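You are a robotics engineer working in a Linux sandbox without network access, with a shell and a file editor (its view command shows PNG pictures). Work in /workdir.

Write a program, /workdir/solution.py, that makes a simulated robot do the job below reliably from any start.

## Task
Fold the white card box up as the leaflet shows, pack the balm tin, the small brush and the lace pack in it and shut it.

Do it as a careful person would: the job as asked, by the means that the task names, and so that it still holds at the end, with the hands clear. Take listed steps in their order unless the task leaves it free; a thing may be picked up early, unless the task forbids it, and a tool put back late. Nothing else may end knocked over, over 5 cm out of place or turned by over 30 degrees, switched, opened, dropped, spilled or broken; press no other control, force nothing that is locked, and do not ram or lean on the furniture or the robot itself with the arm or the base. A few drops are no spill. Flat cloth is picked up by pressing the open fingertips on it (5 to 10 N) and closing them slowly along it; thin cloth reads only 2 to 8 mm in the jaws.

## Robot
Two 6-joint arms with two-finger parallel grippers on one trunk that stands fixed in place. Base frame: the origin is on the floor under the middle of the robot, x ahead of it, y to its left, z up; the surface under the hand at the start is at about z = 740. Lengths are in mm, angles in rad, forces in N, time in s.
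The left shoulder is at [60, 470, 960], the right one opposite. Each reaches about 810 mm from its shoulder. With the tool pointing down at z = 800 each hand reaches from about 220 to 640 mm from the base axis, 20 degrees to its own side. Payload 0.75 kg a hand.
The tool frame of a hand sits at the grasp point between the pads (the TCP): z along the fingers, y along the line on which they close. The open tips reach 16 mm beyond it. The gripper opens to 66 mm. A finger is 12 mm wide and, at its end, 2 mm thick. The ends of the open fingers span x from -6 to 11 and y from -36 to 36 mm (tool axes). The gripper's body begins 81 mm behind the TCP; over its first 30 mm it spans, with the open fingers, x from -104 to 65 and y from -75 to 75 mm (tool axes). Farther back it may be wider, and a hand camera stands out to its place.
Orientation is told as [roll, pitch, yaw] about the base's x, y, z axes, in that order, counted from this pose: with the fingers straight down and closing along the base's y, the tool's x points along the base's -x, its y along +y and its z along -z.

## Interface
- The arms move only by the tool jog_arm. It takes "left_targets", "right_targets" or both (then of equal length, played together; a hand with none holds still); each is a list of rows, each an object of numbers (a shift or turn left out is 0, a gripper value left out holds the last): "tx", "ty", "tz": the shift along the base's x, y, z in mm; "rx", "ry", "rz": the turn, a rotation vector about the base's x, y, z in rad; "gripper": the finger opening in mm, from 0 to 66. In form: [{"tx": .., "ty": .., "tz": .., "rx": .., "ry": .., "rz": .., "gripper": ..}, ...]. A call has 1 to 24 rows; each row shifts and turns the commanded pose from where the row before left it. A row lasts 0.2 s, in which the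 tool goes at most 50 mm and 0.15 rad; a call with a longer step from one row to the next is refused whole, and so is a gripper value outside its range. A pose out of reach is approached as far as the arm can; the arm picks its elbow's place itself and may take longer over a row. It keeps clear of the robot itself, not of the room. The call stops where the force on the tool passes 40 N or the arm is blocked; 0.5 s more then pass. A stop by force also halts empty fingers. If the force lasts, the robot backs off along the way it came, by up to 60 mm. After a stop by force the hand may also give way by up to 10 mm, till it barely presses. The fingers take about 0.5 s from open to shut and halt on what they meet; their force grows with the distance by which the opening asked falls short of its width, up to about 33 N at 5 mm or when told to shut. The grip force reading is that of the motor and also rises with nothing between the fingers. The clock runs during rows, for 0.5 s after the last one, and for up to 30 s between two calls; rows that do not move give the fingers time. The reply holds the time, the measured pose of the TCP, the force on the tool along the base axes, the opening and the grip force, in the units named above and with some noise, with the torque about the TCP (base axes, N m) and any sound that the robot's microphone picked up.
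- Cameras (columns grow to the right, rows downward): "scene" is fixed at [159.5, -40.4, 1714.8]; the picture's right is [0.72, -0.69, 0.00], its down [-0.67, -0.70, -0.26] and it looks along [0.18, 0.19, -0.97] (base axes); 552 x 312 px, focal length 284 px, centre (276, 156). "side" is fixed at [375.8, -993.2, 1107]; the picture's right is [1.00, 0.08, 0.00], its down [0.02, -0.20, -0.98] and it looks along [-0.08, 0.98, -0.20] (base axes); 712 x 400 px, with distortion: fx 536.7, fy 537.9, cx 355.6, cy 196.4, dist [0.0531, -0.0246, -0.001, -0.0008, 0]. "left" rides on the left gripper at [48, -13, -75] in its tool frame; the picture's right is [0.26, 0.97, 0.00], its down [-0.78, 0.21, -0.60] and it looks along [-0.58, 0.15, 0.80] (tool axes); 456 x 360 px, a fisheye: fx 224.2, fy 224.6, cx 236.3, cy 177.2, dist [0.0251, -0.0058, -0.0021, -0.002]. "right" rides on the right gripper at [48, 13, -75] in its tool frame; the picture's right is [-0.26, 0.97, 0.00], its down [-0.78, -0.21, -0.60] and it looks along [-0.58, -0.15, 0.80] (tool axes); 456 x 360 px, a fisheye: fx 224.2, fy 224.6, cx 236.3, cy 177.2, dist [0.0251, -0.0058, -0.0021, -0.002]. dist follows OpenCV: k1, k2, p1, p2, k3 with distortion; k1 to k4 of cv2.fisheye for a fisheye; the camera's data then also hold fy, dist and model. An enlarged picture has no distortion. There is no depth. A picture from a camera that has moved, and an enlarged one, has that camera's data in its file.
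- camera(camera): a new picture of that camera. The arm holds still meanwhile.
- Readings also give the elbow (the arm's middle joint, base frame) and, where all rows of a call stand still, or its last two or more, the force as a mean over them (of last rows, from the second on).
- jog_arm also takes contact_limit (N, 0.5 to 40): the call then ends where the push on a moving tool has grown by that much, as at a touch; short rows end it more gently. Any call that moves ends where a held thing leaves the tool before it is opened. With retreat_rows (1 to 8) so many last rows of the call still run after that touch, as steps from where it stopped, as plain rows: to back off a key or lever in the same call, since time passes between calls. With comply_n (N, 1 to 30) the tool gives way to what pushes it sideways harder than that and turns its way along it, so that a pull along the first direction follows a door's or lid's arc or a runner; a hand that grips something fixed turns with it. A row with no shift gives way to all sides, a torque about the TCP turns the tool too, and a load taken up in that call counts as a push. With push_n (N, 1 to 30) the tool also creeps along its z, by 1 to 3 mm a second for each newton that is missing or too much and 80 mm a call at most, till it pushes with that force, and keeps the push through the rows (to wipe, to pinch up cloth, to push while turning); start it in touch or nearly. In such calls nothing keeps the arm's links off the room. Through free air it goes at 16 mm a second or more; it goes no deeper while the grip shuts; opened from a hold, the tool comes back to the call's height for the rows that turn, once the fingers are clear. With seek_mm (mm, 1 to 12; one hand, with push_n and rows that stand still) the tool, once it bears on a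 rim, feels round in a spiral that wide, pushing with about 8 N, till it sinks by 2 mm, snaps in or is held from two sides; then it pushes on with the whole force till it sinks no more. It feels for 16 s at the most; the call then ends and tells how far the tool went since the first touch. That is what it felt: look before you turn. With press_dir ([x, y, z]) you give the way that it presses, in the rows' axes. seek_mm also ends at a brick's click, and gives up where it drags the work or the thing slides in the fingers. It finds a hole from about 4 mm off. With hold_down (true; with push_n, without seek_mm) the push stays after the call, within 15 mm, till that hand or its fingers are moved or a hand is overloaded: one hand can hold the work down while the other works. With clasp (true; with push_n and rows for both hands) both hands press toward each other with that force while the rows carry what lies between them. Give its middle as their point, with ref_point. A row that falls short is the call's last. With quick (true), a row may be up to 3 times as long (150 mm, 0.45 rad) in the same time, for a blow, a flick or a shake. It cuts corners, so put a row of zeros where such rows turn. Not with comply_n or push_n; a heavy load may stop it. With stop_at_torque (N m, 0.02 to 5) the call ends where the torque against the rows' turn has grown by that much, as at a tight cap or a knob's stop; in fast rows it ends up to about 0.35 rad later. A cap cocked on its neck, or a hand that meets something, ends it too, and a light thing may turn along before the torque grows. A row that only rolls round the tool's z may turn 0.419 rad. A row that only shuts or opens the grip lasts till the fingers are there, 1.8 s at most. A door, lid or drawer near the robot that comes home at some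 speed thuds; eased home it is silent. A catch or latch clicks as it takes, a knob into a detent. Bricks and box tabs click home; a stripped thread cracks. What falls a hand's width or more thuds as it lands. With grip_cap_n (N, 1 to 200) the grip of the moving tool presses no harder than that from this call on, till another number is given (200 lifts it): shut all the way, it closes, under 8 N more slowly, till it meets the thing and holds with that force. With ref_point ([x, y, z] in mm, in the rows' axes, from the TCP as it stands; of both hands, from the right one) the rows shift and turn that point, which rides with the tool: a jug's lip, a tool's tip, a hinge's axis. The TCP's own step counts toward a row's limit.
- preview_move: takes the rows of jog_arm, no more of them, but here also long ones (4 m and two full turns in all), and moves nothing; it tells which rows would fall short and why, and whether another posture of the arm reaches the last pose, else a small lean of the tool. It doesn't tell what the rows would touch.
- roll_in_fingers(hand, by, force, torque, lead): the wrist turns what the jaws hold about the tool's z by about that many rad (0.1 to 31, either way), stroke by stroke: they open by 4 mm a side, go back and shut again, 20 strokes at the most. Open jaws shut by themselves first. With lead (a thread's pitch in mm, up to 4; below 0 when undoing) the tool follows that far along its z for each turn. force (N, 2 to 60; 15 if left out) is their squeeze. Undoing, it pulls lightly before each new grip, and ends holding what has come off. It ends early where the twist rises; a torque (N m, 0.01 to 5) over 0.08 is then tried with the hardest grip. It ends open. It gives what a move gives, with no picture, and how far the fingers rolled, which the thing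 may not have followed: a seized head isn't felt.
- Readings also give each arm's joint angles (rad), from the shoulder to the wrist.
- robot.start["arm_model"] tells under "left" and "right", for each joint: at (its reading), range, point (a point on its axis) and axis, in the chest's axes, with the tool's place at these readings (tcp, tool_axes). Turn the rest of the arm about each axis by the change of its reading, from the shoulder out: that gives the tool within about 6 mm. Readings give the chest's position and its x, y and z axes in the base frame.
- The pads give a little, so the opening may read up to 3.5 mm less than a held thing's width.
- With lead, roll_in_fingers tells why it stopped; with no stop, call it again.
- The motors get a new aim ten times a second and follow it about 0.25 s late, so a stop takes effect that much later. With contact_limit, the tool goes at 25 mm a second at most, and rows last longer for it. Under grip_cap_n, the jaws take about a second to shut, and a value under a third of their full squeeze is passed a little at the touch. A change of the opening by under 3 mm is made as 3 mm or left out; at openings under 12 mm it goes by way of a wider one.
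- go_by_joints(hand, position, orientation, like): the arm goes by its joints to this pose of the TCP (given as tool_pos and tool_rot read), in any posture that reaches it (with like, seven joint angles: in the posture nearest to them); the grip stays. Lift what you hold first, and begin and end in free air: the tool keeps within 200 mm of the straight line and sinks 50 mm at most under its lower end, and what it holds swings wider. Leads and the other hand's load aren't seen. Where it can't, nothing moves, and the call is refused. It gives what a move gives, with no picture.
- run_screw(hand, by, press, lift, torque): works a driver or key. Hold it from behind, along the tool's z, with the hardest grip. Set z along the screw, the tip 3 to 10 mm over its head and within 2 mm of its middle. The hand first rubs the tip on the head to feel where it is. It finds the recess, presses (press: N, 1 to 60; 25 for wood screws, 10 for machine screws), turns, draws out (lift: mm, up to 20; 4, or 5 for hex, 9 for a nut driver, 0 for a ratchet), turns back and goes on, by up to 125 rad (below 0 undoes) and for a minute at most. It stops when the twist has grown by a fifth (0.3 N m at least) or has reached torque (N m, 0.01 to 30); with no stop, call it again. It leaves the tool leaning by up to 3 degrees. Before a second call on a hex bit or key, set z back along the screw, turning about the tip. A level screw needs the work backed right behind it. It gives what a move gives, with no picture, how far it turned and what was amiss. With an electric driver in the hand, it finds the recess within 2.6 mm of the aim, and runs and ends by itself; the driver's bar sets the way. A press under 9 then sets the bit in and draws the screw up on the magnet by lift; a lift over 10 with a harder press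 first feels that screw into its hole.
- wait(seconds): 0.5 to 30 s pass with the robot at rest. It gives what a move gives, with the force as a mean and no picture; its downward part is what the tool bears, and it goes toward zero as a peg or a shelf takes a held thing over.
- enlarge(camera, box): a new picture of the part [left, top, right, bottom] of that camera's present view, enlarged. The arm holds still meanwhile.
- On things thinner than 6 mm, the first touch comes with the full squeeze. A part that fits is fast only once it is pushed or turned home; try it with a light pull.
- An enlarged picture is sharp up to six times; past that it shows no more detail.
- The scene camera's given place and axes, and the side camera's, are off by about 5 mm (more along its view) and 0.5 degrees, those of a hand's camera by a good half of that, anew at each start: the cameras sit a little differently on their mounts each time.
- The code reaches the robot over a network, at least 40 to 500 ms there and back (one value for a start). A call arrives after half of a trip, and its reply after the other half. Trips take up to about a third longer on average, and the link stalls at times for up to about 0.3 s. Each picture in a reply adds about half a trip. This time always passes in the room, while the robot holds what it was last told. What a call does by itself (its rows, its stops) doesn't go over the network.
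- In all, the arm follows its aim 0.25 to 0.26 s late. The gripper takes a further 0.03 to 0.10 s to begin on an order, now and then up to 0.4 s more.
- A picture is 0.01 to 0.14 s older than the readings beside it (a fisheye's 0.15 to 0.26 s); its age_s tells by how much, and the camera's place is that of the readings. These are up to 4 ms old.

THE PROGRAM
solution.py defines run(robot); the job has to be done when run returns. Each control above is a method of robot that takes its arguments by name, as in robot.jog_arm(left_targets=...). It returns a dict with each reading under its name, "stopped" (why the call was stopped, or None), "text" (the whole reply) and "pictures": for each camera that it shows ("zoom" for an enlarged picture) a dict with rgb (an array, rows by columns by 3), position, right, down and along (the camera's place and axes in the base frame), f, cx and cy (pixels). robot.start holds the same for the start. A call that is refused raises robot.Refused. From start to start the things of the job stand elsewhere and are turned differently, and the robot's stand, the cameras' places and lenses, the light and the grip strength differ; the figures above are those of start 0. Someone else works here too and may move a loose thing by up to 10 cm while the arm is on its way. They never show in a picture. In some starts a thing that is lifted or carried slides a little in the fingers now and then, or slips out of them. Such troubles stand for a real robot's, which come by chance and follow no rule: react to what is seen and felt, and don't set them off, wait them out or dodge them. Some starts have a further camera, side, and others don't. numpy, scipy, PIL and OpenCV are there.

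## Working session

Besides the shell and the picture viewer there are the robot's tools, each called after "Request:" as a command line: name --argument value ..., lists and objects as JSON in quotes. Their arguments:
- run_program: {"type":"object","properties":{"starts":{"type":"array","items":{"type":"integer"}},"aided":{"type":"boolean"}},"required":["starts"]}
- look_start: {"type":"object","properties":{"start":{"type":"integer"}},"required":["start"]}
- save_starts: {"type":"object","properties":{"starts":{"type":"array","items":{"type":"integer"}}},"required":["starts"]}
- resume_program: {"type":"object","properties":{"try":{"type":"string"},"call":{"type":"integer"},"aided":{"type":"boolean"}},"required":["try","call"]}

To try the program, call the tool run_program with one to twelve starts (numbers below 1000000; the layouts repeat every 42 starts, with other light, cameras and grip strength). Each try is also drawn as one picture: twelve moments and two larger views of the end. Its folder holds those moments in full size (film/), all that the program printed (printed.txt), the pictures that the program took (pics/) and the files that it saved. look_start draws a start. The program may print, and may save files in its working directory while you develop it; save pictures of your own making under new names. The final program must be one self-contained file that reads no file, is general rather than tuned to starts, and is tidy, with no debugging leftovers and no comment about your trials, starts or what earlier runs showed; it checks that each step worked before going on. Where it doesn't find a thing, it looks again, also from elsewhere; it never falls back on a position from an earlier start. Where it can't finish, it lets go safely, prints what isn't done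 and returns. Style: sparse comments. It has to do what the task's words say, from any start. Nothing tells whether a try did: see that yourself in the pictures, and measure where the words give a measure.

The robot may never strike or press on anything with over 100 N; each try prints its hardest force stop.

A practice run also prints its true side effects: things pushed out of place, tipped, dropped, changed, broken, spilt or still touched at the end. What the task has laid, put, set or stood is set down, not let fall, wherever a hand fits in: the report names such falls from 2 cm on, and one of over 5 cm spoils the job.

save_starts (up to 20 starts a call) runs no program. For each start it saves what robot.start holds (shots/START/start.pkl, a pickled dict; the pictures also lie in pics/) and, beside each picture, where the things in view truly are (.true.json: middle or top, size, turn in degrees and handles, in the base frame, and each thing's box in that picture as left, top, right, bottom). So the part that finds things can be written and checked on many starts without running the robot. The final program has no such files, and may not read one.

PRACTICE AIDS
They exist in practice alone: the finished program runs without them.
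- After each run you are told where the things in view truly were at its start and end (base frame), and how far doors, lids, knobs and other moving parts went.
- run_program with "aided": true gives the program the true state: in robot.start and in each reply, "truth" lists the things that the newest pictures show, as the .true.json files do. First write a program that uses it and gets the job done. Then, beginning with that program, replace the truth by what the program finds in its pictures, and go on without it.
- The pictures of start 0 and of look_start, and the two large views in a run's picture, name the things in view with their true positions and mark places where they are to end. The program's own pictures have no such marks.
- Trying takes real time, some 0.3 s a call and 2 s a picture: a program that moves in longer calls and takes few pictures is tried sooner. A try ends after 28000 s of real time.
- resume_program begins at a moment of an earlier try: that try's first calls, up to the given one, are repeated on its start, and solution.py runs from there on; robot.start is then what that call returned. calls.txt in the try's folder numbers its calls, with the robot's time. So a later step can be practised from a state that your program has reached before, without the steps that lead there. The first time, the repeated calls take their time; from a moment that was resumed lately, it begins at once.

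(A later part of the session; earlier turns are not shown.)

Request:
run_program --starts '[20,5,11,35,6,2,14,16,30,17,22,39]' --aided true

```text
start 20: the program ran to its end; ended at 2490 s after 2122 calls; force stops 9, the hardest at 52 N; side effects: none; picture: runs/060_start20/film.png
truly, at the start (base frame, mm): white card box middle [336.0, 253.0, 741.0], turned 26.0 degrees; balm tin middle [291.0, 11.0, 750.0], turned 161.0 degrees; white card box inside top [335.0, 254.0, 743.0], turned 26.0 degrees; small brush middle [323.0, -80.0, 750.0], turned -154.0 degrees; lace pack middle [455.0, 29.0, 749.0], turned -35.0 degrees; white card box left front ear middle [276.0, 114.0, 741.0], turned to -0.0 degrees (shut 90.0, open 0.0); blue cream dauber middle [270.0, -185.0, 769.0], turned -90.0 degrees; white card box inner wall middle [404.0, 117.0, 741.0], turned to 0.0 degrees (shut 90.0, open 0.0); black cream dauber middle [345.0, -185.0, 769.0], turned -90.0 degrees; white card box wall top middle [392.0, 142.0, 741.0], turned to 0.0 degrees (shut 90.0, open 0.0); white card box right side middle [440.0, 305.0, 741.0], turned to 0.0 degrees (shut 90.0, open 0.0); white card box front wall middle [379.0, 167.0, 741.0], turned to -0.0 degrees (shut 90.0, open 0.0); white card box right back ear middle [397.0, 390.0, 741.0], turned to 0.0 degrees (shut 90.0, open 0.0); white card box left side middle [232.0, 201.0, 741.0], turned to -0.0 degrees (shut 90.0, open 0.0); white cream dauber middle [420.0, -185.0, 769.0], turned -90.0 degrees; box leaflet middle [662.0, 234.0, 873.0], turned -86.0 degrees
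truly, at the end (base frame, mm): white card box middle [302.0, 594.0, 741.0], turned -7.0 degrees; balm tin middle [342.0, 545.0, 753.0], turned 106.0 degrees; white card box inside top [302.0, 596.0, 743.0], turned -7.0 degrees; small brush middle [274.0, 546.0, 763.0], turned 149.0 degrees; lace pack middle [261.0, 439.0, 758.0], turned 168.0 degrees; white card box inner wall middle [291.0, 511.0, 798.0], turned to 60.8 degrees (shut 90.0, open 0.0); white card box wall top middle [289.0, 491.0, 781.0], turned to 38.4 degrees (shut 90.0, open 0.0); white card box lid flap middle [319.0, 721.0, 900.0], turned to 65.3 degrees (shut 90.0, open 0.0); white card box left front ear middle [225.0, 529.0, 771.0], turned to 77.5 degrees (shut 90.0, open 0.0); white card box right front ear middle [364.0, 509.0, 773.0], turned to 73.4 degrees (shut 90.0, open 0.0); white card box front wall middle [291.0, 507.0, 760.0], turned to 48.0 degrees (shut 90.0, open 0.0); white card box left side middle [206.0, 607.0, 766.0], turned to 78.4 degrees (shut 90.0, open 0.0); white card box left lid wing middle [233.0, 718.0, 829.0], turned to 96.8 degrees (shut 90.0, open 0.0); white card box right lid wing middle [402.0, 696.0, 829.0], turned to 92.2 degrees (shut 90.0, open 0.0); white card box right side middle [400.0, 582.0, 765.0], turned to 72.7 degrees (shut 90.0, open 0.0); white card box lid middle [319.0, 724.0, 823.0], turned to 59.8 degrees (shut 90.0, open 0.0)
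truly, parts that move: white card box left front ear turns from 90 (shut) to 0 (open) degrees: -0 at the start, -16.7 to 165.8 on the way, 77.5 at the end; white card box inner wall turns from 90 (shut) to 0 (open) degrees: 0 at the start, -2.8 to 126.6 on the way, 60.8 at the end; white card box wall top turns from 90 (shut) to 0 (open) degrees: 0 at the start, -2.5 to 80.2 on the way, 38.4 at the end; white card box right side turns from 90 (shut) to 0 (open) degrees: 0 at the start, 0 to 136.3 on the way, 72.7 at the end; white card box front wall turns from 90 (shut) to 0 (open) degrees: -0 at the start, -0.4 to 90.8 on the way, 48 at the end; white card box right back ear turns from 90 (shut) to 0 (open) degrees: 0 at the start, -3.3 to 167.4 on the way, 87.8 at the end; white card box left side turns from 90 (shut) to 0 (open) degrees: -0 at the start, -0 to 142.3 on the way, 78.4 at the end; white card box lid turns from 90 (shut) to 0 (open) degrees: 0 at the start, -0.5 to 113.5 on the way, 59.8 at the end
Stopped: the box can't be made out. Not done: shut the box.

start 5: the program ran to its end; ended at 2269 s after 1704 calls; force stops 3, the hardest at 40 N; side effects: none; picture: runs/060_start5/film.png
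truly, at the start (base frame, mm): white card box middle [381.0, 269.0, 741.0], turned -22.0 degrees; balm tin middle [326.0, -22.0, 750.0], turned 98.0 degrees; white card box inside top [381.0, 271.0, 743.0], turned -22.0 degrees; small brush middle [461.0, -77.0, 750.0], turned -78.0 degrees; lace pack middle [554.0, -72.0, 749.0], turned 98.0 degrees; white card box back wall middle [417.0, 359.0, 741.0], turned to -0.0 degrees (shut 90.0, open 0.0); white card box right side middle [489.0, 226.0, 741.0], turned to 0.0 degrees (shut 90.0, open 0.0); white card box right back ear middle [524.0, 315.0, 741.0], turned to 0.0 degrees (shut 90.0, open 0.0); white card box front wall middle [345.0, 180.0, 741.0], turned to -0.0 degrees (shut 90.0, open 0.0); blue cream dauber middle [320.0, -185.0, 769.0], turned -90.0 degrees; black cream dauber middle [395.0, -185.0, 769.0], turned -90.0 degrees; white card box right front ear middle [452.0, 135.0, 741.0], turned to -0.0 degrees (shut 90.0, open 0.0); white card box left side middle [273.0, 313.0, 741.0], turned to 0.0 degrees (shut 90.0, open 0.0); white card box wall top middle [334.0, 154.0, 741.0], turned to -0.0 degrees (shut 90.0, open 0.0); white card box lid middle [451.0, 443.0, 741.0], turned to -0.0 degrees (shut 90.0, open 0.0); white card box left back ear middle [309.0, 401.0, 741.0], turned to 0.0 degrees (shut 90.0, open 0.0)
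truly, at the end (base frame, mm): white card box middle [269.0, -425.0, 743.0], turned 0.0 degrees; balm tin middle [328.0, -442.0, 755.0], turned -43.0 degrees; white card box inside top [269.0, -423.0, 745.0], turned 0.0 degrees; small brush middle [252.0, -443.0, 755.0], turned -2.0 degrees; lace pack middle [258.0, -409.0, 754.0], turned 178.0 degrees; white card box wall top middle [268.0, -493.0, 793.0], turned to 76.3 degrees (shut 90.0, open 0.0); white card box lid flap middle [270.0, -227.0, 885.0], turned to 64.2 degrees (shut 90.0, open 0.0); white card box inner wall middle [268.0, -490.0, 770.0], turned to 102.6 degrees (shut 90.0, open 0.0); white card box front wall middle [268.0, -497.0, 768.0], turned to 89.6 degrees (shut 90.0, open 0.0); white card box right front ear middle [331.0, -494.0, 769.0], turned to 89.6 degrees (shut 90.0, open 0.0); white card box left front ear middle [206.0, -493.0, 768.0], turned to 89.6 degrees (shut 90.0, open 0.0); white card box right lid wing middle [357.0, -278.0, 834.0], turned to 88.6 degrees (shut 90.0, open 0.0); white card box left lid wing middle [184.0, -277.0, 834.0], turned to 93.7 degrees (shut 90.0, open 0.0); white card box right side middle [361.0, -425.0, 768.0], turned to 88.6 degrees (shut 90.0, open 0.0); white card box lid middle [270.0, -266.0, 819.0], turned to 12.1 degrees (shut 90.0, open 0.0); white card box left side middle [177.0, -424.0, 768.0], turned to 89.3 degrees (shut 90.0, open 0.0)
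truly, parts that move: white card box back wall turns from 90 (shut) to 0 (open) degrees: -0 at the start, -1.5 to 91.5 on the way, 46.5 at the end; white card box right side turns from 90 (shut) to 0 (open) degrees: 0 at the start, 0 to 136.6 on the way, 88.6 at the end; white card box right back ear turns from 90 (shut) to 0 (open) degrees: 0 at the start, -4.2 to 164.3 on the way, 89.8 at the end; white card box front wall turns from 90 (shut) to 0 (open) degrees: -0 at the start, -0.4 to 92.1 on the way, 89.6 at the end; white card box right front ear turns from 90 (shut) to 0 (open) degrees: -0 at the start, -4.2 to 171.1 on the way, 89.6 at the end; white card box left side turns from 90 (shut) to 0 (open) degrees: 0 at the start, 0 to 143.3 on the way, 89.3 at the end; white card box wall top turns from 90 (shut) to 0 (open) degrees: -0 at the start, -2.4 to 81.1 on the way, 76.3 at the end; white card box lid turns from 90 (shut) to 0 (open) degrees: -0 at the start, -0.3 to 37.6 on the way, 12.1 at the end
Stopped: the box can't be made out. Not done: shut the box.

start 11: the program ran to its end; ended at 1951 s after 1690 calls; force stops 2, the hardest at 40 N; side effects: cream brown was pushed out of place; picture: runs/060_start11/film.png
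truly, at the start (base frame, mm): white card box middle [395.0, 175.0, 741.0], turned 20.0 degrees; balm tin middle [304.0, -85.0, 750.0], turned 143.0 degrees; white card box inside top [395.0, 177.0, 743.0], turned 20.0 degrees; small brush middle [410.0, -126.0, 750.0], turned -70.0 degrees; lace pack middle [602.0, -130.0, 749.0], turned 176.0 degrees; white card box front wall middle [428.0, 85.0, 741.0], turned to -0.0 degrees (shut 90.0, open 0.0); white card box back wall middle [362.0, 266.0, 741.0], turned to -0.0 degrees (shut 90.0, open 0.0); white card box left side middle [286.0, 136.0, 741.0], turned to 0.0 degrees (shut 90.0, open 0.0); white card box wall top middle [438.0, 59.0, 741.0], turned to -0.0 degrees (shut 90.0, open 0.0); white card box right side middle [504.0, 215.0, 741.0], turned to 0.0 degrees (shut 90.0, open 0.0); white card box left front ear middle [319.0, 44.0, 741.0], turned to -0.0 degrees (shut 90.0, open 0.0); white card box left back ear middle [254.0, 226.0, 741.0], turned to 0.0 degrees (shut 90.0, open 0.0); white card box inner wall middle [447.0, 33.0, 741.0], turned to 0.0 degrees (shut 90.0, open 0.0); white card box right front ear middle [538.0, 123.0, 741.0], turned to -0.0 degrees (shut 90.0, open 0.0); white card box right back ear middle [472.0, 305.0, 741.0], turned to 0.0 degrees (shut 90.0, open 0.0); white card box lid middle [331.0, 351.0, 741.0], turned to 0.0 degrees (shut 90.0, open 0.0)
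truly, at the end (base frame, mm): white card box middle [278.0, -446.0, 743.0], turned -3.0 degrees; balm tin middle [315.0, -418.0, 755.0], turned -25.0 degrees; white card box inside top [278.0, -445.0, 745.0], turned -3.0 degrees; small brush middle [239.0, -439.0, 755.0], turned -172.0 degrees; lace pack middle [244.0, -397.0, 754.0], turned -177.0 degrees; white card box lid flap middle [288.0, -246.0, 885.0], turned to 62.4 degrees (shut 90.0, open 0.0); white card box inner wall middle [273.0, -525.0, 795.0], turned to 71.1 degrees (shut 90.0, open 0.0); white card box left lid wing middle [200.0, -294.0, 835.0], turned to 94.6 degrees (shut 90.0, open 0.0); white card box wall top middle [272.0, -549.0, 785.0], turned to 41.9 degrees (shut 90.0, open 0.0); white card box right lid wing middle [373.0, -303.0, 835.0], turned to 87.0 degrees (shut 90.0, open 0.0); white card box lid middle [286.0, -288.0, 819.0], turned to 7.0 degrees (shut 90.0, open 0.0); white card box left front ear middle [208.0, -513.0, 772.0], turned to 86.6 degrees (shut 90.0, open 0.0); white card box right front ear middle [340.0, -520.0, 772.0], turned to 85.9 degrees (shut 90.0, open 0.0); white card box front wall middle [273.0, -533.0, 763.0], turned to 50.7 degrees (shut 90.0, open 0.0); white card box left side middle [183.0, -441.0, 768.0], turned to 82.4 degrees (shut 90.0, open 0.0); white card box right side middle [372.0, -451.0, 768.0], turned to 82.4 degrees (shut 90.0, open 0.0)
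truly, parts that move: white card box front wall turns from 90 (shut) to 0 (open) degrees: -0 at the start, -0.2 to 92.2 on the way, 50.7 at the end; white card box back wall turns from 90 (shut) to 0 (open) degrees: -0 at the start, -1.1 to 89.8 on the way, 40 at the end; white card box left side turns from 90 (shut) to 0 (open) degrees: 0 at the start, 0 to 142.2 on the way, 82.4 at the end; white card box wall top turns from 90 (shut) to 0 (open) degrees: -0 at the start, -2.7 to 80.2 on the way, 41.9 at the end; white card box right side turns from 90 (shut) to 0 (open) degrees: 0 at the start, 0 to 137.2 on the way, 82.4 at the end; white card box left front ear turns from 90 (shut) to 0 (open) degrees: -0 at the start, -16.6 to 169.8 on the way, 86.6 at the end; white card box left back ear turns from 90 (shut) to 0 (open) degrees: 0 at the start, -16.6 to 167 on the way, 86 at the end; white card box inner wall turns from 90 (shut) to 0 (open) degrees: 0 at the start, -5 to 126.2 on the way, 71.1 at the end
Stopped: the box can't be made out. Not done: shut the box.

start 35: the program ran to its end; ended at 2250 s after 1842 calls; force stops 2, the hardest at 40 N; side effects: dauber black tipped; cream white tipped; cream white was pushed out of place; cream brown was pushed out of place; dauber black was pushed out of place; kit box left front ear is still touched; picture: runs/060_start35/film.png
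truly, at the start (base frame, mm): white card box middle [339.0, 240.0, 741.0], turned -21.0 degrees; balm tin middle [305.0, -4.0, 750.0], turned 5.0 degrees; white card box inside top [340.0, 242.0, 743.0], turned -21.0 degrees; small brush middle [554.0, 97.0, 750.0], turned -121.0 degrees; lace pack middle [372.0, -131.0, 749.0], turned -115.0 degrees; black cream dauber middle [345.0, -235.0, 769.0], turned -90.0 degrees; white card box back wall middle [374.0, 330.0, 741.0], turned to -0.0 degrees (shut 90.0, open 0.0); white cream dauber middle [420.0, -235.0, 769.0], turned -90.0 degrees; white card box left back ear middle [266.0, 372.0, 741.0], turned to 0.0 degrees (shut 90.0, open 0.0); white card box inner wall middle [284.0, 99.0, 741.0], turned to -0.0 degrees (shut 90.0, open 0.0); white card box right front ear middle [412.0, 107.0, 741.0], turned to -0.0 degrees (shut 90.0, open 0.0); white card box left side middle [231.0, 283.0, 741.0], turned to 0.0 degrees (shut 90.0, open 0.0); blue cream dauber middle [270.0, -235.0, 769.0], turned -90.0 degrees; white card box wall top middle [294.0, 125.0, 741.0], turned to -0.0 degrees (shut 90.0, open 0.0); white card box lid middle [407.0, 415.0, 741.0], turned to -0.0 degrees (shut 90.0, open 0.0); white card box left lid wing middle [310.0, 456.0, 741.0], turned to 0.0 degrees (shut 90.0, open 0.0)
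truly, at the end (base frame, mm): white card box middle [279.0, -406.0, 740.0], turned 3.0 degrees; balm tin middle [345.0, -353.0, 762.0], turned 127.0 degrees; white card box inside top [279.0, -404.0, 742.0], turned 3.0 degrees; small brush middle [261.0, -430.0, 752.0], turned 37.0 degrees; lace pack middle [234.0, -404.0, 751.0], turned 36.0 degrees; white card box wall top middle [282.0, -471.0, 789.0], turned to 91.5 degrees (shut 90.0, open 0.0); white card box lid flap middle [270.0, -219.0, 894.0], turned to 62.2 degrees (shut 90.0, open 0.0); white card box left lid wing middle [187.0, -273.0, 841.0], turned to 93.9 degrees (shut 90.0, open 0.0); white card box right lid wing middle [360.0, -265.0, 841.0], turned to 89.2 degrees (shut 90.0, open 0.0); white card box right front ear middle [358.0, -470.0, 775.0], turned to 90.5 degrees (shut 90.0, open 0.0); white card box front wall middle [283.0, -476.0, 765.0], turned to 93.1 degrees (shut 90.0, open 0.0); white card box inner wall middle [282.0, -469.0, 764.0], turned to 88.0 degrees (shut 90.0, open 0.0); white card box lid middle [272.0, -258.0, 826.0], turned to -1.7 degrees (shut 90.0, open 0.0); white card box left side middle [185.0, -411.0, 765.0], turned to 82.6 degrees (shut 90.0, open 0.0); white card box left front ear middle [172.0, -503.0, 762.0], turned to -35.7 degrees (shut 90.0, open 0.0); white card box right side middle [381.0, -401.0, 763.0], turned to 65.0 degrees (shut 90.0, open 0.0)
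truly, parts that move: white card box back wall turns from 90 (shut) to 0 (open) degrees: -0 at the start, -1 to 91.5 on the way, 46.9 at the end; white card box left back ear turns from 90 (shut) to 0 (open) degrees: 0 at the start, -15.2 to 166.8 on the way, 89.2 at the end; white card box inner wall turns from 90 (shut) to 0 (open) degrees: -0 at the start, -3 to 125.8 on the way, 88 at the end; white card box right front ear turns from 90 (shut) to 0 (open) degrees: -0 at the start, -4.7 to 167.9 on the way, 90.5 at the end; white card box left side turns from 90 (shut) to 0 (open) degrees: 0 at the start, 0 to 141.6 on the way, 82.6 at the end; white card box wall top turns from 90 (shut) to 0 (open) degrees: -0 at the start, -2.3 to 92.7 on the way, 91.5 at the end; white card box lid turns from 90 (shut) to 0 (open) degrees: -0 at the start, -1.7 to 41.8 on the way, -1.7 at the end; white card box left lid wing turns from 90 (shut) to 0 (open) degrees: 0 at the start, 0 to 172 on the way, 93.9 at the end
Stopped: the box can't be made out. Not done: shut the box.

start 6: the program ran to its end; ended at 2441 s after 1999 calls; force stops 0; side effects: kit laces on the floor; kit box front is still touched; kit box lid is still touched; kit box flap is still touched; picture: runs/060_start6/film.png
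truly, at the start (base frame, mm): white card box middle [459.0, 330.0, 741.0], turned 29.0 degrees; balm tin middle [435.0, -10.0, 750.0], turned 101.0 degrees; white card box inside top [458.0, 332.0, 743.0], turned 29.0 degrees; small brush middle [556.0, 62.0, 750.0], turned -171.0 degrees; lace pack middle [609.0, -91.0, 749.0], turned -70.0 degrees; white card box back wall middle [412.0, 415.0, 741.0], turned to -0.0 degrees (shut 90.0, open 0.0); white card box front wall middle [505.0, 246.0, 741.0], turned to -0.0 degrees (shut 90.0, open 0.0); white card box right side middle [561.0, 386.0, 741.0], turned to 0.0 degrees (shut 90.0, open 0.0); blue cream dauber middle [420.0, -185.0, 769.0], turned -90.0 degrees; white card box wall top middle [518.0, 221.0, 741.0], turned to -0.0 degrees (shut 90.0, open 0.0); white card box left side middle [357.0, 275.0, 741.0], turned to 0.0 degrees (shut 90.0, open 0.0); white card box right back ear middle [514.0, 470.0, 741.0], turned to 0.0 degrees (shut 90.0, open 0.0); white card box right front ear middle [607.0, 301.0, 741.0], turned to -0.0 degrees (shut 90.0, open 0.0); white card box inner wall middle [531.0, 197.0, 741.0], turned to 0.0 degrees (shut 90.0, open 0.0); white card box left back ear middle [311.0, 359.0, 741.0], turned to 0.0 degrees (shut 90.0, open 0.0); white card box left front ear middle [404.0, 189.0, 741.0], turned to -0.0 degrees (shut 90.0, open 0.0)
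truly, at the end (base frame, mm): white card box middle [273.0, 465.0, 876.0], turned 0.0 degrees; balm tin middle [334.0, 452.0, 834.0], turned 5.0 degrees; white card box inside top [273.0, 464.0, 878.0], turned 0.0 degrees; small brush middle [242.0, 444.0, 832.0], turned 1.0 degrees; lace pack middle [244.0, 319.0, 9.0], turned -123.0 degrees; white card box lid flap middle [295.0, 473.0, 1132.0], turned to 84.2 degrees (shut 90.0, open 0.0); white card box lid middle [289.0, 481.0, 1062.0], turned to -7.4 degrees (shut 90.0, open 0.0); white card box left lid wing middle [204.0, 463.0, 1075.0], turned to 92.5 degrees (shut 90.0, open 0.0); white card box right lid wing middle [376.0, 464.0, 1060.0], turned to 90.1 degrees (shut 90.0, open 0.0); white card box back wall middle [281.0, 470.0, 972.0], turned to 0.9 degrees (shut 90.0, open 0.0); white card box left back ear middle [215.0, 444.0, 951.0], turned to 90.4 degrees (shut 90.0, open 0.0); white card box right back ear middle [343.0, 444.0, 940.0], turned to 88.0 degrees (shut 90.0, open 0.0); white card box left side middle [182.0, 440.0, 885.0], turned to 89.3 degrees (shut 90.0, open 0.0); white card box right side middle [365.0, 441.0, 869.0], turned to 88.7 degrees (shut 90.0, open 0.0); white card box inner wall middle [267.0, 436.0, 813.0], turned to 105.1 degrees (shut 90.0, open 0.0); white card box left front ear middle [205.0, 437.0, 815.0], turned to 89.6 degrees (shut 90.0, open 0.0)
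truly, parts that move: white card box back wall turns from 90 (shut) to 0 (open) degrees: -0 at the start, -1.7 to 91.5 on the way, 0.9 at the end; white card box front wall turns from 90 (shut) to 0 (open) degrees: -0 at the start, -0.5 to 90.7 on the way, 89.6 at the end; white card box right side turns from 90 (shut) to 0 (open) degrees: 0 at the start, 0 to 137 on the way, 88.7 at the end; white card box wall top turns from 90 (shut) to 0 (open) degrees: -0 at the start, -2.2 to 83 on the way, 73.9 at the end; white card box left side turns from 90 (shut) to 0 (open) degrees: 0 at the start, 0 to 144.1 on the way, 89.3 at the end; white card box right back ear turns from 90 (shut) to 0 (open) degrees: 0 at the start, -4.7 to 165.7 on the way, 88 at the end; white card box right front ear turns from 90 (shut) to 0 (open) degrees: -0 at the start, -4.7 to 169.2 on the way, 89.7 at the end; white card box inner wall turns from 90 (shut) to 0 (open) degrees: 0 at the start, -3.1 to 127.9 on the way, 105.1 at the end
Stopped: the box can't be made out. Not done: shut the box.

start 2: the program ran to its end; ended at 2773 s after 2157 calls; force stops 2, the hardest at 40 N; side effects: dauber black tipped; dauber black was pushed out of place; kit box is still touched; picture: runs/060_start2/film.png
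truly, at the start (base frame, mm): white card box middle [346.0, 146.0, 741.0], turned -12.0 degrees; balm tin middle [515.0, -39.0, 750.0], turned 98.0 degrees; white card box inside top [346.0, 147.0, 743.0], turned -12.0 degrees; small brush middle [373.0, -131.0, 750.0], turned 59.0 degrees; lace pack middle [507.0, -147.0, 749.0], turned -116.0 degrees; white card box right side middle [459.0, 121.0, 741.0], turned to 0.0 degrees (shut 90.0, open 0.0); white card box back wall middle [367.0, 240.0, 741.0], turned to -0.0 degrees (shut 90.0, open 0.0); white card box right back ear middle [480.0, 214.0, 741.0], turned to 0.0 degrees (shut 90.0, open 0.0); white card box front wall middle [325.0, 52.0, 741.0], turned to -0.0 degrees (shut 90.0, open 0.0); white card box right front ear middle [438.0, 25.0, 741.0], turned to -0.0 degrees (shut 90.0, open 0.0); white card box wall top middle [319.0, 24.0, 741.0], turned to -0.0 degrees (shut 90.0, open 0.0); white card box left side middle [233.0, 171.0, 741.0], turned to 0.0 degrees (shut 90.0, open 0.0); white card box left back ear middle [253.0, 264.0, 741.0], turned to 0.0 degrees (shut 90.0, open 0.0); white card box lid middle [386.0, 329.0, 741.0], turned to -0.0 degrees (shut 90.0, open 0.0); white card box inner wall middle [313.0, -2.0, 741.0], turned to -0.0 degrees (shut 90.0, open 0.0); white card box right lid wing middle [490.0, 309.0, 741.0], turned to 0.0 degrees (shut 90.0, open 0.0)
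truly, at the end (base frame, mm): white card box middle [260.0, -402.0, 790.0], turned -13.0 degrees; balm tin middle [313.0, -450.0, 767.0], turned 122.0 degrees; white card box inside top [262.0, -401.0, 791.0], turned -13.0 degrees; small brush middle [248.0, -444.0, 806.0], turned 171.0 degrees; lace pack middle [310.0, -381.0, 776.0], turned -50.0 degrees; white card box left front ear middle [206.0, -460.0, 845.0], turned to 89.6 degrees (shut 90.0, open 0.0); white card box left side middle [196.0, -387.0, 859.0], turned to 88.6 degrees (shut 90.0, open 0.0); white card box wall top middle [271.0, -474.0, 834.0], turned to 74.1 degrees (shut 90.0, open 0.0); white card box inner wall middle [260.0, -468.0, 814.0], turned to 104.8 degrees (shut 90.0, open 0.0); white card box front wall middle [258.0, -475.0, 812.0], turned to 89.7 degrees (shut 90.0, open 0.0); white card box left lid wing middle [266.0, -245.0, 908.0], turned to 94.3 degrees (shut 90.0, open 0.0); white card box left back ear middle [234.0, -324.0, 844.0], turned to 86.6 degrees (shut 90.0, open 0.0); white card box right front ear middle [311.0, -483.0, 780.0], turned to 89.9 degrees (shut 90.0, open 0.0); white card box back wall middle [288.0, -314.0, 802.0], turned to 36.3 degrees (shut 90.0, open 0.0); white card box lid middle [331.0, -251.0, 850.0], turned to 2.8 degrees (shut 90.0, open 0.0); white card box lid flap middle [372.0, -211.0, 902.0], turned to 65.0 degrees (shut 90.0, open 0.0)
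truly, parts that move: white card box right side turns from 90 (shut) to 0 (open) degrees: 0 at the start, 0 to 137.4 on the way, 88.5 at the end; white card box back wall turns from 90 (shut) to 0 (open) degrees: -0 at the start, -1.3 to 90.5 on the way, 36.3 at the end; white card box right back ear turns from 90 (shut) to 0 (open) degrees: 0 at the start, -5.9 to 167 on the way, 90 at the end; white card box front wall turns from 90 (shut) to 0 (open) degrees: -0 at the start, -1.2 to 92.4 on the way, 89.7 at the end; white card box right front ear turns from 90 (shut) to 0 (open) degrees: -0 at the start, -5.9 to 166.5 on the way, 89.9 at the end; white card box wall top turns from 90 (shut) to 0 (open) degrees: -0 at the start, -3 to 80.9 on the way, 74.1 at the end; white card box left side turns from 90 (shut) to 0 (open) degrees: 0 at the start, 0 to 141.5 on the way, 88.6 at the end; white card box left back ear turns from 90 (shut) to 0 (open) degrees: 0 at the start, -14.4 to 166.8 on the way, 86.6 at the end
Stopped: the box can't be made out. Not done: shut the box.

start 14: the program ran to its end; ended at 2396 s after 1843 calls; force stops 2, the hardest at 40 N; side effects: none; picture: runs/060_start14/film.png
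truly, at the start (base frame, mm): white card box middle [318.0, 256.0, 741.0], turned 9.0 degrees; balm tin middle [324.0, 25.0, 750.0], turned -163.0 degrees; white card box inside top [317.0, 258.0, 743.0], turned 9.0 degrees; small brush middle [521.0, -21.0, 750.0], turned 144.0 degrees; lace pack middle [411.0, -73.0, 749.0], turned -93.0 degrees; white card box right back ear middle [418.0, 368.0, 741.0], turned to 0.0 degrees (shut 90.0, open 0.0); white card box right side middle [432.0, 274.0, 741.0], turned to 0.0 degrees (shut 90.0, open 0.0); white card box back wall middle [303.0, 352.0, 741.0], turned to -0.0 degrees (shut 90.0, open 0.0); white card box right lid wing middle [393.0, 460.0, 741.0], turned to 0.0 degrees (shut 90.0, open 0.0); white card box inner wall middle [340.0, 107.0, 741.0], turned to -0.0 degrees (shut 90.0, open 0.0); white card box lid middle [289.0, 442.0, 741.0], turned to -0.0 degrees (shut 90.0, open 0.0); white card box right front ear middle [447.0, 177.0, 741.0], turned to -0.0 degrees (shut 90.0, open 0.0); white card box wall top middle [336.0, 134.0, 741.0], turned to -0.0 degrees (shut 90.0, open 0.0); white card box front wall middle [332.0, 161.0, 741.0], turned to -0.0 degrees (shut 90.0, open 0.0); white card box left back ear middle [189.0, 334.0, 741.0], turned to 0.0 degrees (shut 90.0, open 0.0); white card box left side middle [203.0, 239.0, 741.0], turned to 0.0 degrees (shut 90.0, open 0.0)
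truly, at the end (base frame, mm): white card box middle [335.0, -19.0, 741.0], turned 3.0 degrees; balm tin middle [388.0, -11.0, 753.0], turned 32.0 degrees; white card box inside top [335.0, -18.0, 743.0], turned 3.0 degrees; small brush middle [322.0, -47.0, 753.0], turned -180.0 degrees; lace pack middle [310.0, 7.0, 752.0], turned 3.0 degrees; brown cream jar middle [270.0, -305.0, 760.0], turned -90.0 degrees; white cream jar middle [345.0, -305.0, 760.0], turned -90.0 degrees; black cream jar middle [420.0, -305.0, 760.0], turned -90.0 degrees; blue cream dauber middle [270.0, -235.0, 769.0], turned -90.0 degrees; black cream dauber middle [345.0, -235.0, 769.0], turned -90.0 degrees; white cream dauber middle [420.0, -235.0, 769.0], turned -90.0 degrees; blue cream jar middle [495.0, -305.0, 760.0], turned -90.0 degrees
truly, parts that move: white card box right back ear turns from 90 (shut) to 0 (open) degrees: 0 at the start, -6.7 to 168.5 on the way, 90 at the end; white card box right side turns from 90 (shut) to 0 (open) degrees: 0 at the start, 0 to 137.8 on the way, 89.5 at the end; white card box back wall turns from 90 (shut) to 0 (open) degrees: -0 at the start, -1.2 to 90.9 on the way, 87.9 at the end; white card box right lid wing turns from 90 (shut) to 0 (open) degrees: 0 at the start, 0 to 167.8 on the way, 90.2 at the end; white card box inner wall turns from 90 (shut) to 0 (open) degrees: -0 at the start, -2.8 to 122.1 on the way, 93.8 at the end; white card box lid turns from 90 (shut) to 0 (open) degrees: -0 at the start, -0.3 to 93.8 on the way, 93.8 at the end; white card box right front ear turns from 90 (shut) to 0 (open) degrees: -0 at the start, -6.7 to 169.6 on the way, 89.6 at the end; white card box wall top turns from 90 (shut) to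 0 (open) degrees: -0 at the start, -2.4 to 90.2 on the way, 85.4 at the end
The box is folded, packed and shut.

start 16: the program ran to its end; ended at 2621 s after 2263 calls; force stops 9, the hardest at 47 N; side effects: none; picture: runs/060_start16/film.png
truly, at the start (base frame, mm): white card box middle [516.0, 266.0, 741.0], turned 1.0 degrees; balm tin middle [385.0, 54.0, 750.0], turned -173.0 degrees; white card box inside top [516.0, 267.0, 743.0], turned 1.0 degrees; small brush middle [316.0, -48.0, 750.0], turned 57.0 degrees; lace pack middle [592.0, 28.0, 749.0], turned 28.0 degrees; blue cream dauber middle [370.0, -235.0, 769.0], turned -90.0 degrees; black cream dauber middle [445.0, -235.0, 769.0], turned -90.0 degrees; white card box left front ear middle [401.0, 167.0, 741.0], turned to -0.0 degrees (shut 90.0, open 0.0); white card box inner wall middle [517.0, 114.0, 741.0], turned to -0.0 degrees (shut 90.0, open 0.0); white card box left side middle [400.0, 265.0, 741.0], turned to 0.0 degrees (shut 90.0, open 0.0); white card box wall top middle [517.0, 141.0, 741.0], turned to -0.0 degrees (shut 90.0, open 0.0); white cream dauber middle [520.0, -235.0, 769.0], turned -90.0 degrees; white card box front wall middle [517.0, 169.0, 741.0], turned to -0.0 degrees (shut 90.0, open 0.0); brown cream jar middle [370.0, -305.0, 760.0], turned -90.0 degrees; white card box left back ear middle [399.0, 360.0, 741.0], turned to 0.0 degrees (shut 90.0, open 0.0); white cream jar middle [445.0, -305.0, 760.0], turned -90.0 degrees
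truly, at the end (base frame, mm): white card box middle [332.0, -127.0, 741.0], turned 2.0 degrees; balm tin middle [388.0, -109.0, 753.0], turned 137.0 degrees; white card box inside top [331.0, -126.0, 743.0], turned 2.0 degrees; small brush middle [309.0, -151.0, 753.0], turned -177.0 degrees; lace pack middle [305.0, -98.0, 752.0], turned -179.0 degrees; brown cream jar middle [370.0, -305.0, 760.0], turned -90.0 degrees; white cream jar middle [445.0, -305.0, 760.0], turned -90.0 degrees; white card box wall top middle [334.0, -196.0, 791.0], turned to 76.3 degrees (shut 90.0, open 0.0); blue cream dauber middle [370.0, -235.0, 769.0], turned -90.0 degrees; white card box left front ear middle [272.0, -198.0, 766.0], turned to 89.6 degrees (shut 90.0, open 0.0); white card box front wall middle [334.0, -199.0, 766.0], turned to 89.6 degrees (shut 90.0, open 0.0); white card box inner wall middle [334.0, -192.0, 768.0], turned to 102.6 degrees (shut 90.0, open 0.0); white card box lid flap middle [334.0, -188.0, 767.0], turned to 85.7 degrees (shut 90.0, open 0.0)
truly, parts that move: white card box left front ear turns from 90 (shut) to 0 (open) degrees: -0 at the start, -19.3 to 172 on the way, 89.6 at the end; white card box inner wall turns from 90 (shut) to 0 (open) degrees: -0 at the start, -3.8 to 130.9 on the way, 102.6 at the end; white card box left side turns from 90 (shut) to 0 (open) degrees: 0 at the start, 0 to 143.2 on the way, 89.5 at the end; white card box wall top turns from 90 (shut) to 0 (open) degrees: -0 at the start, -5.1 to 80.6 on the way, 76.3 at the end; white card box front wall turns from 90 (shut) to 0 (open) degrees: -0 at the start, -0.3 to 95.4 on the way, 89.6 at the end; white card box left back ear turns from 90 (shut) to 0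 (open) degrees: 0 at the start, -19.3 to 172 on the way, 89.5 at the end; white card box left lid wing turns from 90 (shut) to 0 (open) degrees: 0 at the start, 0 to 172 on the way, 93.9 at the end; white card box lid turns from 90 (shut) to 0 (open) degrees: -0 at the start, -0.9 to 94.1 on the way, 94.1 at the end
The box is folded, packed and shut.

start 30: the program ran to its end; ended at 2708 s after 1905 calls; force stops 5, the hardest at 41 N; side effects: none; picture: runs/060_start30/film.png
truly, at the start (base frame, mm): white card box middle [391.0, 187.0, 741.0], turned -25.0 degrees; balm tin middle [354.0, -151.0, 750.0], turned 71.0 degrees; white card box inside top [392.0, 188.0, 743.0], turned -25.0 degrees; small brush middle [450.0, -90.0, 750.0], turned 88.0 degrees; lace pack middle [599.0, -55.0, 749.0], turned -54.0 degrees; white card box back wall middle [432.0, 274.0, 741.0], turned to -0.0 degrees (shut 90.0, open 0.0); white card box left back ear middle [327.0, 323.0, 741.0], turned to 0.0 degrees (shut 90.0, open 0.0); white card box left side middle [286.0, 236.0, 741.0], turned to 0.0 degrees (shut 90.0, open 0.0); blue cream dauber middle [370.0, -285.0, 769.0], turned -90.0 degrees; white card box lid middle [471.0, 356.0, 741.0], turned to 0.0 degrees (shut 90.0, open 0.0); white card box right back ear middle [537.0, 224.0, 741.0], turned to 0.0 degrees (shut 90.0, open 0.0); white card box inner wall middle [326.0, 50.0, 741.0], turned to -0.0 degrees (shut 90.0, open 0.0); white card box right side middle [496.0, 137.0, 741.0], turned to 0.0 degrees (shut 90.0, open 0.0); white card box front wall middle [350.0, 100.0, 741.0], turned to -0.0 degrees (shut 90.0, open 0.0); white card box left lid wing middle [377.0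, 404.0, 741.0], turned to 0.0 degrees (shut 90.0, open 0.0); black cream dauber middle [445.0, -285.0, 769.0], turned -90.0 degrees
truly, at the end (base frame, mm): white card box middle [372.0, -7.0, 741.0], turned 1.0 degrees; balm tin middle [305.0, -290.0, 750.0], turned -10.0 degrees; white card box inside top [372.0, -5.0, 743.0], turned 1.0 degrees; small brush middle [344.0, -28.0, 753.0], turned 0.0 degrees; lace pack middle [620.0, -42.0, 749.0], turned -61.0 degrees; white card box lid flap middle [370.0, 212.0, 861.0], turned to 66.1 degrees (shut 90.0, open 0.0); brown cream jar middle [370.0, -355.0, 760.0], turned -90.0 degrees; blue cream dauber middle [370.0, -285.0, 769.0], turned -90.0 degrees; white cream jar middle [445.0, -355.0, 760.0], turned -90.0 degrees; black cream dauber middle [445.0, -285.0, 769.0], turned -90.0 degrees; white card box left lid wing middle [282.0, 154.0, 818.0], turned to 87.0 degrees (shut 90.0, open 0.0); black cream jar middle [520.0, -355.0, 760.0], turned -90.0 degrees
truly, parts that move: white card box back wall turns from 90 (shut) to 0 (open) degrees: -0 at the start, -1.5 to 72.9 on the way, 23.9 at the end; white card box left back ear turns from 90 (shut) to 0 (open) degrees: 0 at the start, -13 to 168.3 on the way, 88.2 at the end; white card box left side turns from 90 (shut) to 0 (open) degrees: 0 at the start, 0 to 140.8 on the way, 88.9 at the end; white card box lid turns from 90 (shut) to 0 (open) degrees: 0 at the start, -0.4 to 35 on the way, 13.1 at the end; white card box right back ear turns from 90 (shut) to 0 (open) degrees: 0 at the start, -3.6 to 168 on the way, 90 at the end; white card box inner wall turns from 90 (shut) to 0 (open) degrees: -0 at the start, -1.9 to 125.4 on the way, 94.8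 at the end; white card box right side turns from 90 (shut) to 0 (open) degrees: 0 at the start, 0 to 135.9 on the way, 89 at the end; white card box front wall turns from 90 (shut) to 0 (open) degrees: -0 at the start, -0.2 to 92.8 on the way, 89.4 at the end
Stopped: the lace pack can't be picked up. Not done: pack the tin, the brush and the laces; shut the box.

start 17: the program ran to its end; ended at 2267 s after 1927 calls; force stops 6, the hardest at 40 N; side effects: cream brown was pushed out of place; picture: runs/060_start17/film.png
truly, at the start (base frame, mm): white card box middle [423.0, 257.0, 741.0], turned 28.0 degrees; balm tin middle [301.0, -36.0, 750.0], turned -87.0 degrees; white card box inside top [423.0, 258.0, 743.0], turned 28.0 degrees; small brush middle [490.0, -35.0, 750.0], turned -26.0 degrees; lace pack middle [605.0, 41.0, 749.0], turned 139.0 degrees; white card box left side middle [321.0, 202.0, 741.0], turned to 0.0 degrees (shut 90.0, open 0.0); blue cream dauber middle [370.0, -235.0, 769.0], turned -90.0 degrees; white card box left front ear middle [368.0, 116.0, 741.0], turned to -0.0 degrees (shut 90.0, open 0.0); white card box left back ear middle [276.0, 286.0, 741.0], turned to 0.0 degrees (shut 90.0, open 0.0); black cream dauber middle [445.0, -235.0, 769.0], turned -90.0 degrees; white card box front wall middle [469.0, 172.0, 741.0], turned to -0.0 degrees (shut 90.0, open 0.0); white card box wall top middle [482.0, 148.0, 741.0], turned to 0.0 degrees (shut 90.0, open 0.0); white card box back wall middle [378.0, 342.0, 741.0], turned to -0.0 degrees (shut 90.0, open 0.0); white card box inner wall middle [495.0, 123.0, 741.0], turned to 0.0 degrees (shut 90.0, open 0.0); brown cream jar middle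 [370.0, -305.0, 760.0], turned -90.0 degrees; white card box left lid wing middle [240.0, 374.0, 741.0], turned to 0.0 degrees (shut 90.0, open 0.0)
truly, at the end (base frame, mm): white card box middle [274.0, -418.0, 743.0], turned -2.0 degrees; balm tin middle [333.0, -436.0, 757.0], turned 80.0 degrees; white card box inside top [274.0, -417.0, 744.0], turned -2.0 degrees; small brush middle [255.0, -430.0, 754.0], turned -3.0 degrees; lace pack middle [252.0, -394.0, 753.0], turned -1.0 degrees; white card box wall top middle [269.0, -487.0, 793.0], turned to 73.6 degrees (shut 90.0, open 0.0); white card box lid flap middle [275.0, -223.0, 888.0], turned to 65.6 degrees (shut 90.0, open 0.0); white card box right lid wing middle [364.0, -278.0, 842.0], turned to 86.3 degrees (shut 90.0, open 0.0); white card box inner wall middle [270.0, -483.0, 769.0], turned to 105.3 degrees (shut 90.0, open 0.0); white card box front wall middle [270.0, -490.0, 767.0], turned to 89.7 degrees (shut 90.0, open 0.0); white card box right front ear middle [333.0, -489.0, 771.0], turned to 89.6 degrees (shut 90.0, open 0.0); white card box left lid wing middle [190.0, -271.0, 834.0], turned to 93.9 degrees (shut 90.0, open 0.0); white card box left front ear middle [208.0, -484.0, 764.0], turned to 89.6 degrees (shut 90.0, open 0.0); white card box lid middle [277.0, -263.0, 823.0], turned to 2.0 degrees (shut 90.0, open 0.0); white card box right side middle [365.0, -422.0, 772.0], turned to 89.0 degrees (shut 90.0, open 0.0); white card box left side middle [181.0, -415.0, 763.0], turned to 88.9 degrees (shut 90.0, open 0.0)
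truly, parts that move: white card box left side turns from 90 (shut) to 0 (open) degrees: 0 at the start, 0 to 140 on the way, 88.9 at the end; white card box left front ear turns from 90 (shut) to 0 (open) degrees: -0 at the start, -11.2 to 165.9 on the way, 89.6 at the end; white card box left back ear turns from 90 (shut) to 0 (open) degrees: 0 at the start, -11.2 to 166.9 on the way, 86.2 at the end; white card box front wall turns from 90 (shut) to 0 (open) degrees: -0 at the start, -0.5 to 90.7 on the way, 89.7 at the end; white card box wall top turns from 90 (shut) to 0 (open) degrees: 0 at the start, -2.2 to 91.8 on the way, 73.6 at the end; white card box back wall turns from 90 (shut) to 0 (open) degrees: -0 at the start, -0.9 to 90.5 on the way, 44.7 at the end; white card box inner wall turns from 90 (shut) to 0 (open) degrees: 0 at the start, -4.6 to 123.3 on the way, 105.3 at the end; white card box left lid wing turns from 90 (shut) to 0 (open) degrees: 0 at the start, 0 to 172 on the way, 93.9 at the end
Stopped: the box can't be made out. Not done: shut the box.

start 22: the program ran to its end; ended at 2472 s after 1809 calls; force stops 2, the hardest at 40 N; side effects: none; picture: runs/060_start22/film.png
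truly, at the start (base frame, mm): white card box middle [399.0, 228.0, 741.0], turned 27.0 degrees; balm tin middle [318.0, -14.0, 750.0], turned -147.0 degrees; white card box inside top [398.0, 229.0, 743.0], turned 27.0 degrees; small brush middle [603.0, -136.0, 750.0], turned -54.0 degrees; lace pack middle [491.0, -19.0, 749.0], turned 140.0 degrees; white card box right back ear middle [458.0, 366.0, 741.0], turned to 0.0 degrees (shut 90.0, open 0.0); white card box right side middle [502.0, 281.0, 741.0], turned to 0.0 degrees (shut 90.0, open 0.0); white card box back wall middle [354.0, 314.0, 741.0], turned to -0.0 degrees (shut 90.0, open 0.0); white card box right lid wing middle [405.0, 445.0, 741.0], turned to 0.0 degrees (shut 90.0, open 0.0); white card box lid middle [313.0, 394.0, 741.0], turned to -0.0 degrees (shut 90.0, open 0.0); white card box right front ear middle [546.0, 195.0, 741.0], turned to -0.0 degrees (shut 90.0, open 0.0); white card box front wall middle [443.0, 142.0, 741.0], turned to -0.0 degrees (shut 90.0, open 0.0); white card box left back ear middle [252.0, 260.0, 741.0], turned to 0.0 degrees (shut 90.0, open 0.0); white card box lid flap middle [273.0, 471.0, 741.0], turned to 0.0 degrees (shut 90.0, open 0.0); white card box left front ear middle [340.0, 88.0, 741.0], turned to -0.0 degrees (shut 90.0, open 0.0); white card box wall top middle [456.0, 118.0, 741.0], turned to 0.0 degrees (shut 90.0, open 0.0)
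truly, at the end (base frame, mm): white card box middle [389.0, -127.0, 741.0], turned -9.0 degrees; balm tin middle [440.0, -171.0, 753.0], turned -77.0 degrees; white card box inside top [389.0, -126.0, 743.0], turned -9.0 degrees; small brush middle [356.0, -167.0, 753.0], turned 172.0 degrees; lace pack middle [370.0, -108.0, 752.0], turned 174.0 degrees; brown cream jar middle [370.0, -355.0, 760.0], turned -90.0 degrees; blue cream dauber middle [370.0, -285.0, 769.0], turned -90.0 degrees; white cream jar middle [445.0, -355.0, 760.0], turned -90.0 degrees; black cream dauber middle [445.0, -285.0, 769.0], turned -90.0 degrees; white card box wall top middle [378.0, -195.0, 791.0], turned to 77.0 degrees (shut 90.0, open 0.0); black cream jar middle [520.0, -355.0, 760.0], turned -90.0 degrees; white card box left front ear middle [316.0, -185.0, 767.0], turned to 89.6 degrees (shut 90.0, open 0.0)
truly, parts that move: white card box right back ear turns from 90 (shut) to 0 (open) degrees: 0 at the start, -3.4 to 167 on the way, 87.9 at the end; white card box right side turns from 90 (shut) to 0 (open) degrees: 0 at the start, 0 to 136.2 on the way, 89.3 at the end; white card box back wall turns from 90 (shut) to 0 (open) degrees: -0 at the start, -0.9 to 91.3 on the way, 44 at the end; white card box right lid wing turns from 90 (shut) to 0 (open) degrees: 0 at the start, 0 to 159.8 on the way, 87.9 at the end; white card box lid turns from 90 (shut) to 0 (open) degrees: -0 at the start, -0.4 to 29.1 on the way, 13.1 at the end; white card box right front ear turns from 90 (shut) to 0 (open) degrees: -0 at the start, -3.5 to 167.9 on the way, 89.6 at the end; white card box front wall turns from 90 (shut) to 0 (open) degrees: -0 at the start, -0.2 to 90.7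 on the way, 89.6 at the end; white card box left back ear turns from 90 (shut) to 0 (open) degrees: 0 at the start, -15.5 to 165.9 on the way, 88.3 at the end
Stopped: the box can't be made out. Not done: shut the box.

start 39: the program ran to its end; ended at 2485 s after 1929 calls; force stops 6, the hardest at 40 N; side effects: cream brown was pushed out of place; kit box left side is still touched; picture: runs/060_start39/film.png
truly, at the start (base frame, mm): white card box middle [460.0, 256.0, 741.0], turned 24.0 degrees; balm tin middle [326.0, 55.0, 750.0], turned 120.0 degrees; white card box inside top [459.0, 258.0, 743.0], turned 24.0 degrees; small brush middle [576.0, -1.0, 750.0], turned 38.0 degrees; lace pack middle [337.0, -70.0, 749.0], turned 5.0 degrees; white card box left side middle [354.0, 209.0, 741.0], turned to 0.0 degrees (shut 90.0, open 0.0); white card box left back ear middle [315.0, 296.0, 741.0], turned to 0.0 degrees (shut 90.0, open 0.0); white card box left front ear middle [394.0, 120.0, 741.0], turned to -0.0 degrees (shut 90.0, open 0.0); white card box back wall middle [421.0, 344.0, 741.0], turned to -0.0 degrees (shut 90.0, open 0.0); white card box left lid wing middle [286.0, 387.0, 741.0], turned to 0.0 degrees (shut 90.0, open 0.0); white card box front wall middle [499.0, 169.0, 741.0], turned to -0.0 degrees (shut 90.0, open 0.0); white card box wall top middle [511.0, 143.0, 741.0], turned to -0.0 degrees (shut 90.0, open 0.0); white card box lid middle [383.0, 427.0, 741.0], turned to 0.0 degrees (shut 90.0, open 0.0); white card box inner wall middle [522.0, 118.0, 741.0], turned to 0.0 degrees (shut 90.0, open 0.0); white card box right side middle [566.0, 304.0, 741.0], turned to 0.0 degrees (shut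 90.0, open 0.0); blue cream dauber middle [370.0, -235.0, 769.0], turned -90.0 degrees
truly, at the end (base frame, mm): white card box middle [272.0, -434.0, 743.0], turned 0.0 degrees; balm tin middle [338.0, -392.0, 756.0], turned 134.0 degrees; white card box inside top [272.0, -432.0, 745.0], turned 0.0 degrees; small brush middle [269.0, -424.0, 755.0], turned 7.0 degrees; lace pack middle [268.0, -387.0, 754.0], turned -172.0 degrees; white card box inner wall middle [271.0, -511.0, 795.0], turned to 69.3 degrees (shut 90.0, open 0.0); white card box lid flap middle [269.0, -242.0, 891.0], turned to 64.1 degrees (shut 90.0, open 0.0); white card box wall top middle [271.0, -535.0, 786.0], turned to 42.7 degrees (shut 90.0, open 0.0); white card box left lid wing middle [185.0, -291.0, 836.0], turned to 94.2 degrees (shut 90.0, open 0.0); white card box right lid wing middle [358.0, -291.0, 840.0], turned to 86.7 degrees (shut 90.0, open 0.0); white card box lid middle [270.0, -279.0, 823.0], turned to 8.4 degrees (shut 90.0, open 0.0); white card box right front ear middle [337.0, -504.0, 773.0], turned to 86.2 degrees (shut 90.0, open 0.0); white card box left front ear middle [207.0, -504.0, 769.0], turned to 86.8 degrees (shut 90.0, open 0.0); white card box front wall middle [272.0, -520.0, 763.0], turned to 52.6 degrees (shut 90.0, open 0.0); white card box left side middle [178.0, -434.0, 766.0], turned to 85.2 degrees (shut 90.0, open 0.0); white card box right side middle [366.0, -434.0, 769.0], turned to 82.2 degrees (shut 90.0, open 0.0)
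truly, parts that move: white card box left side turns from 90 (shut) to 0 (open) degrees: 0 at the start, 0 to 139.7 on the way, 85.2 at the end; white card box left back ear turns from 90 (shut) to 0 (open) degrees: 0 at the start, -10.7 to 167.8 on the way, 88.7 at the end; white card box left front ear turns from 90 (shut) to 0 (open) degrees: -0 at the start, -10.7 to 169 on the way, 86.8 at the end; white card box back wall turns from 90 (shut) to 0 (open) degrees: -0 at the start, -1.2 to 90.3 on the way, 40.9 at the end; white card box left lid wing turns from 90 (shut) to 0 (open) degrees: 0 at the start, 0 to 172 on the way, 94.2 at the end; white card box front wall turns from 90 (shut) to 0 (open) degrees: -0 at the start, -0.7 to 92.6 on the way, 52.6 at the end; white card box wall top turns from 90 (shut) to 0 (open) degrees: -0 at the start, -2.7 to 82.1 on the way, 42.7 at the end; white card box lid turns from 90 (shut) to 0 (open) degrees: 0 at the start, -0.3 to 18.9 on the way, 8.4 at the end
Stopped: the box can't be made out. Not done: shut the box.
```

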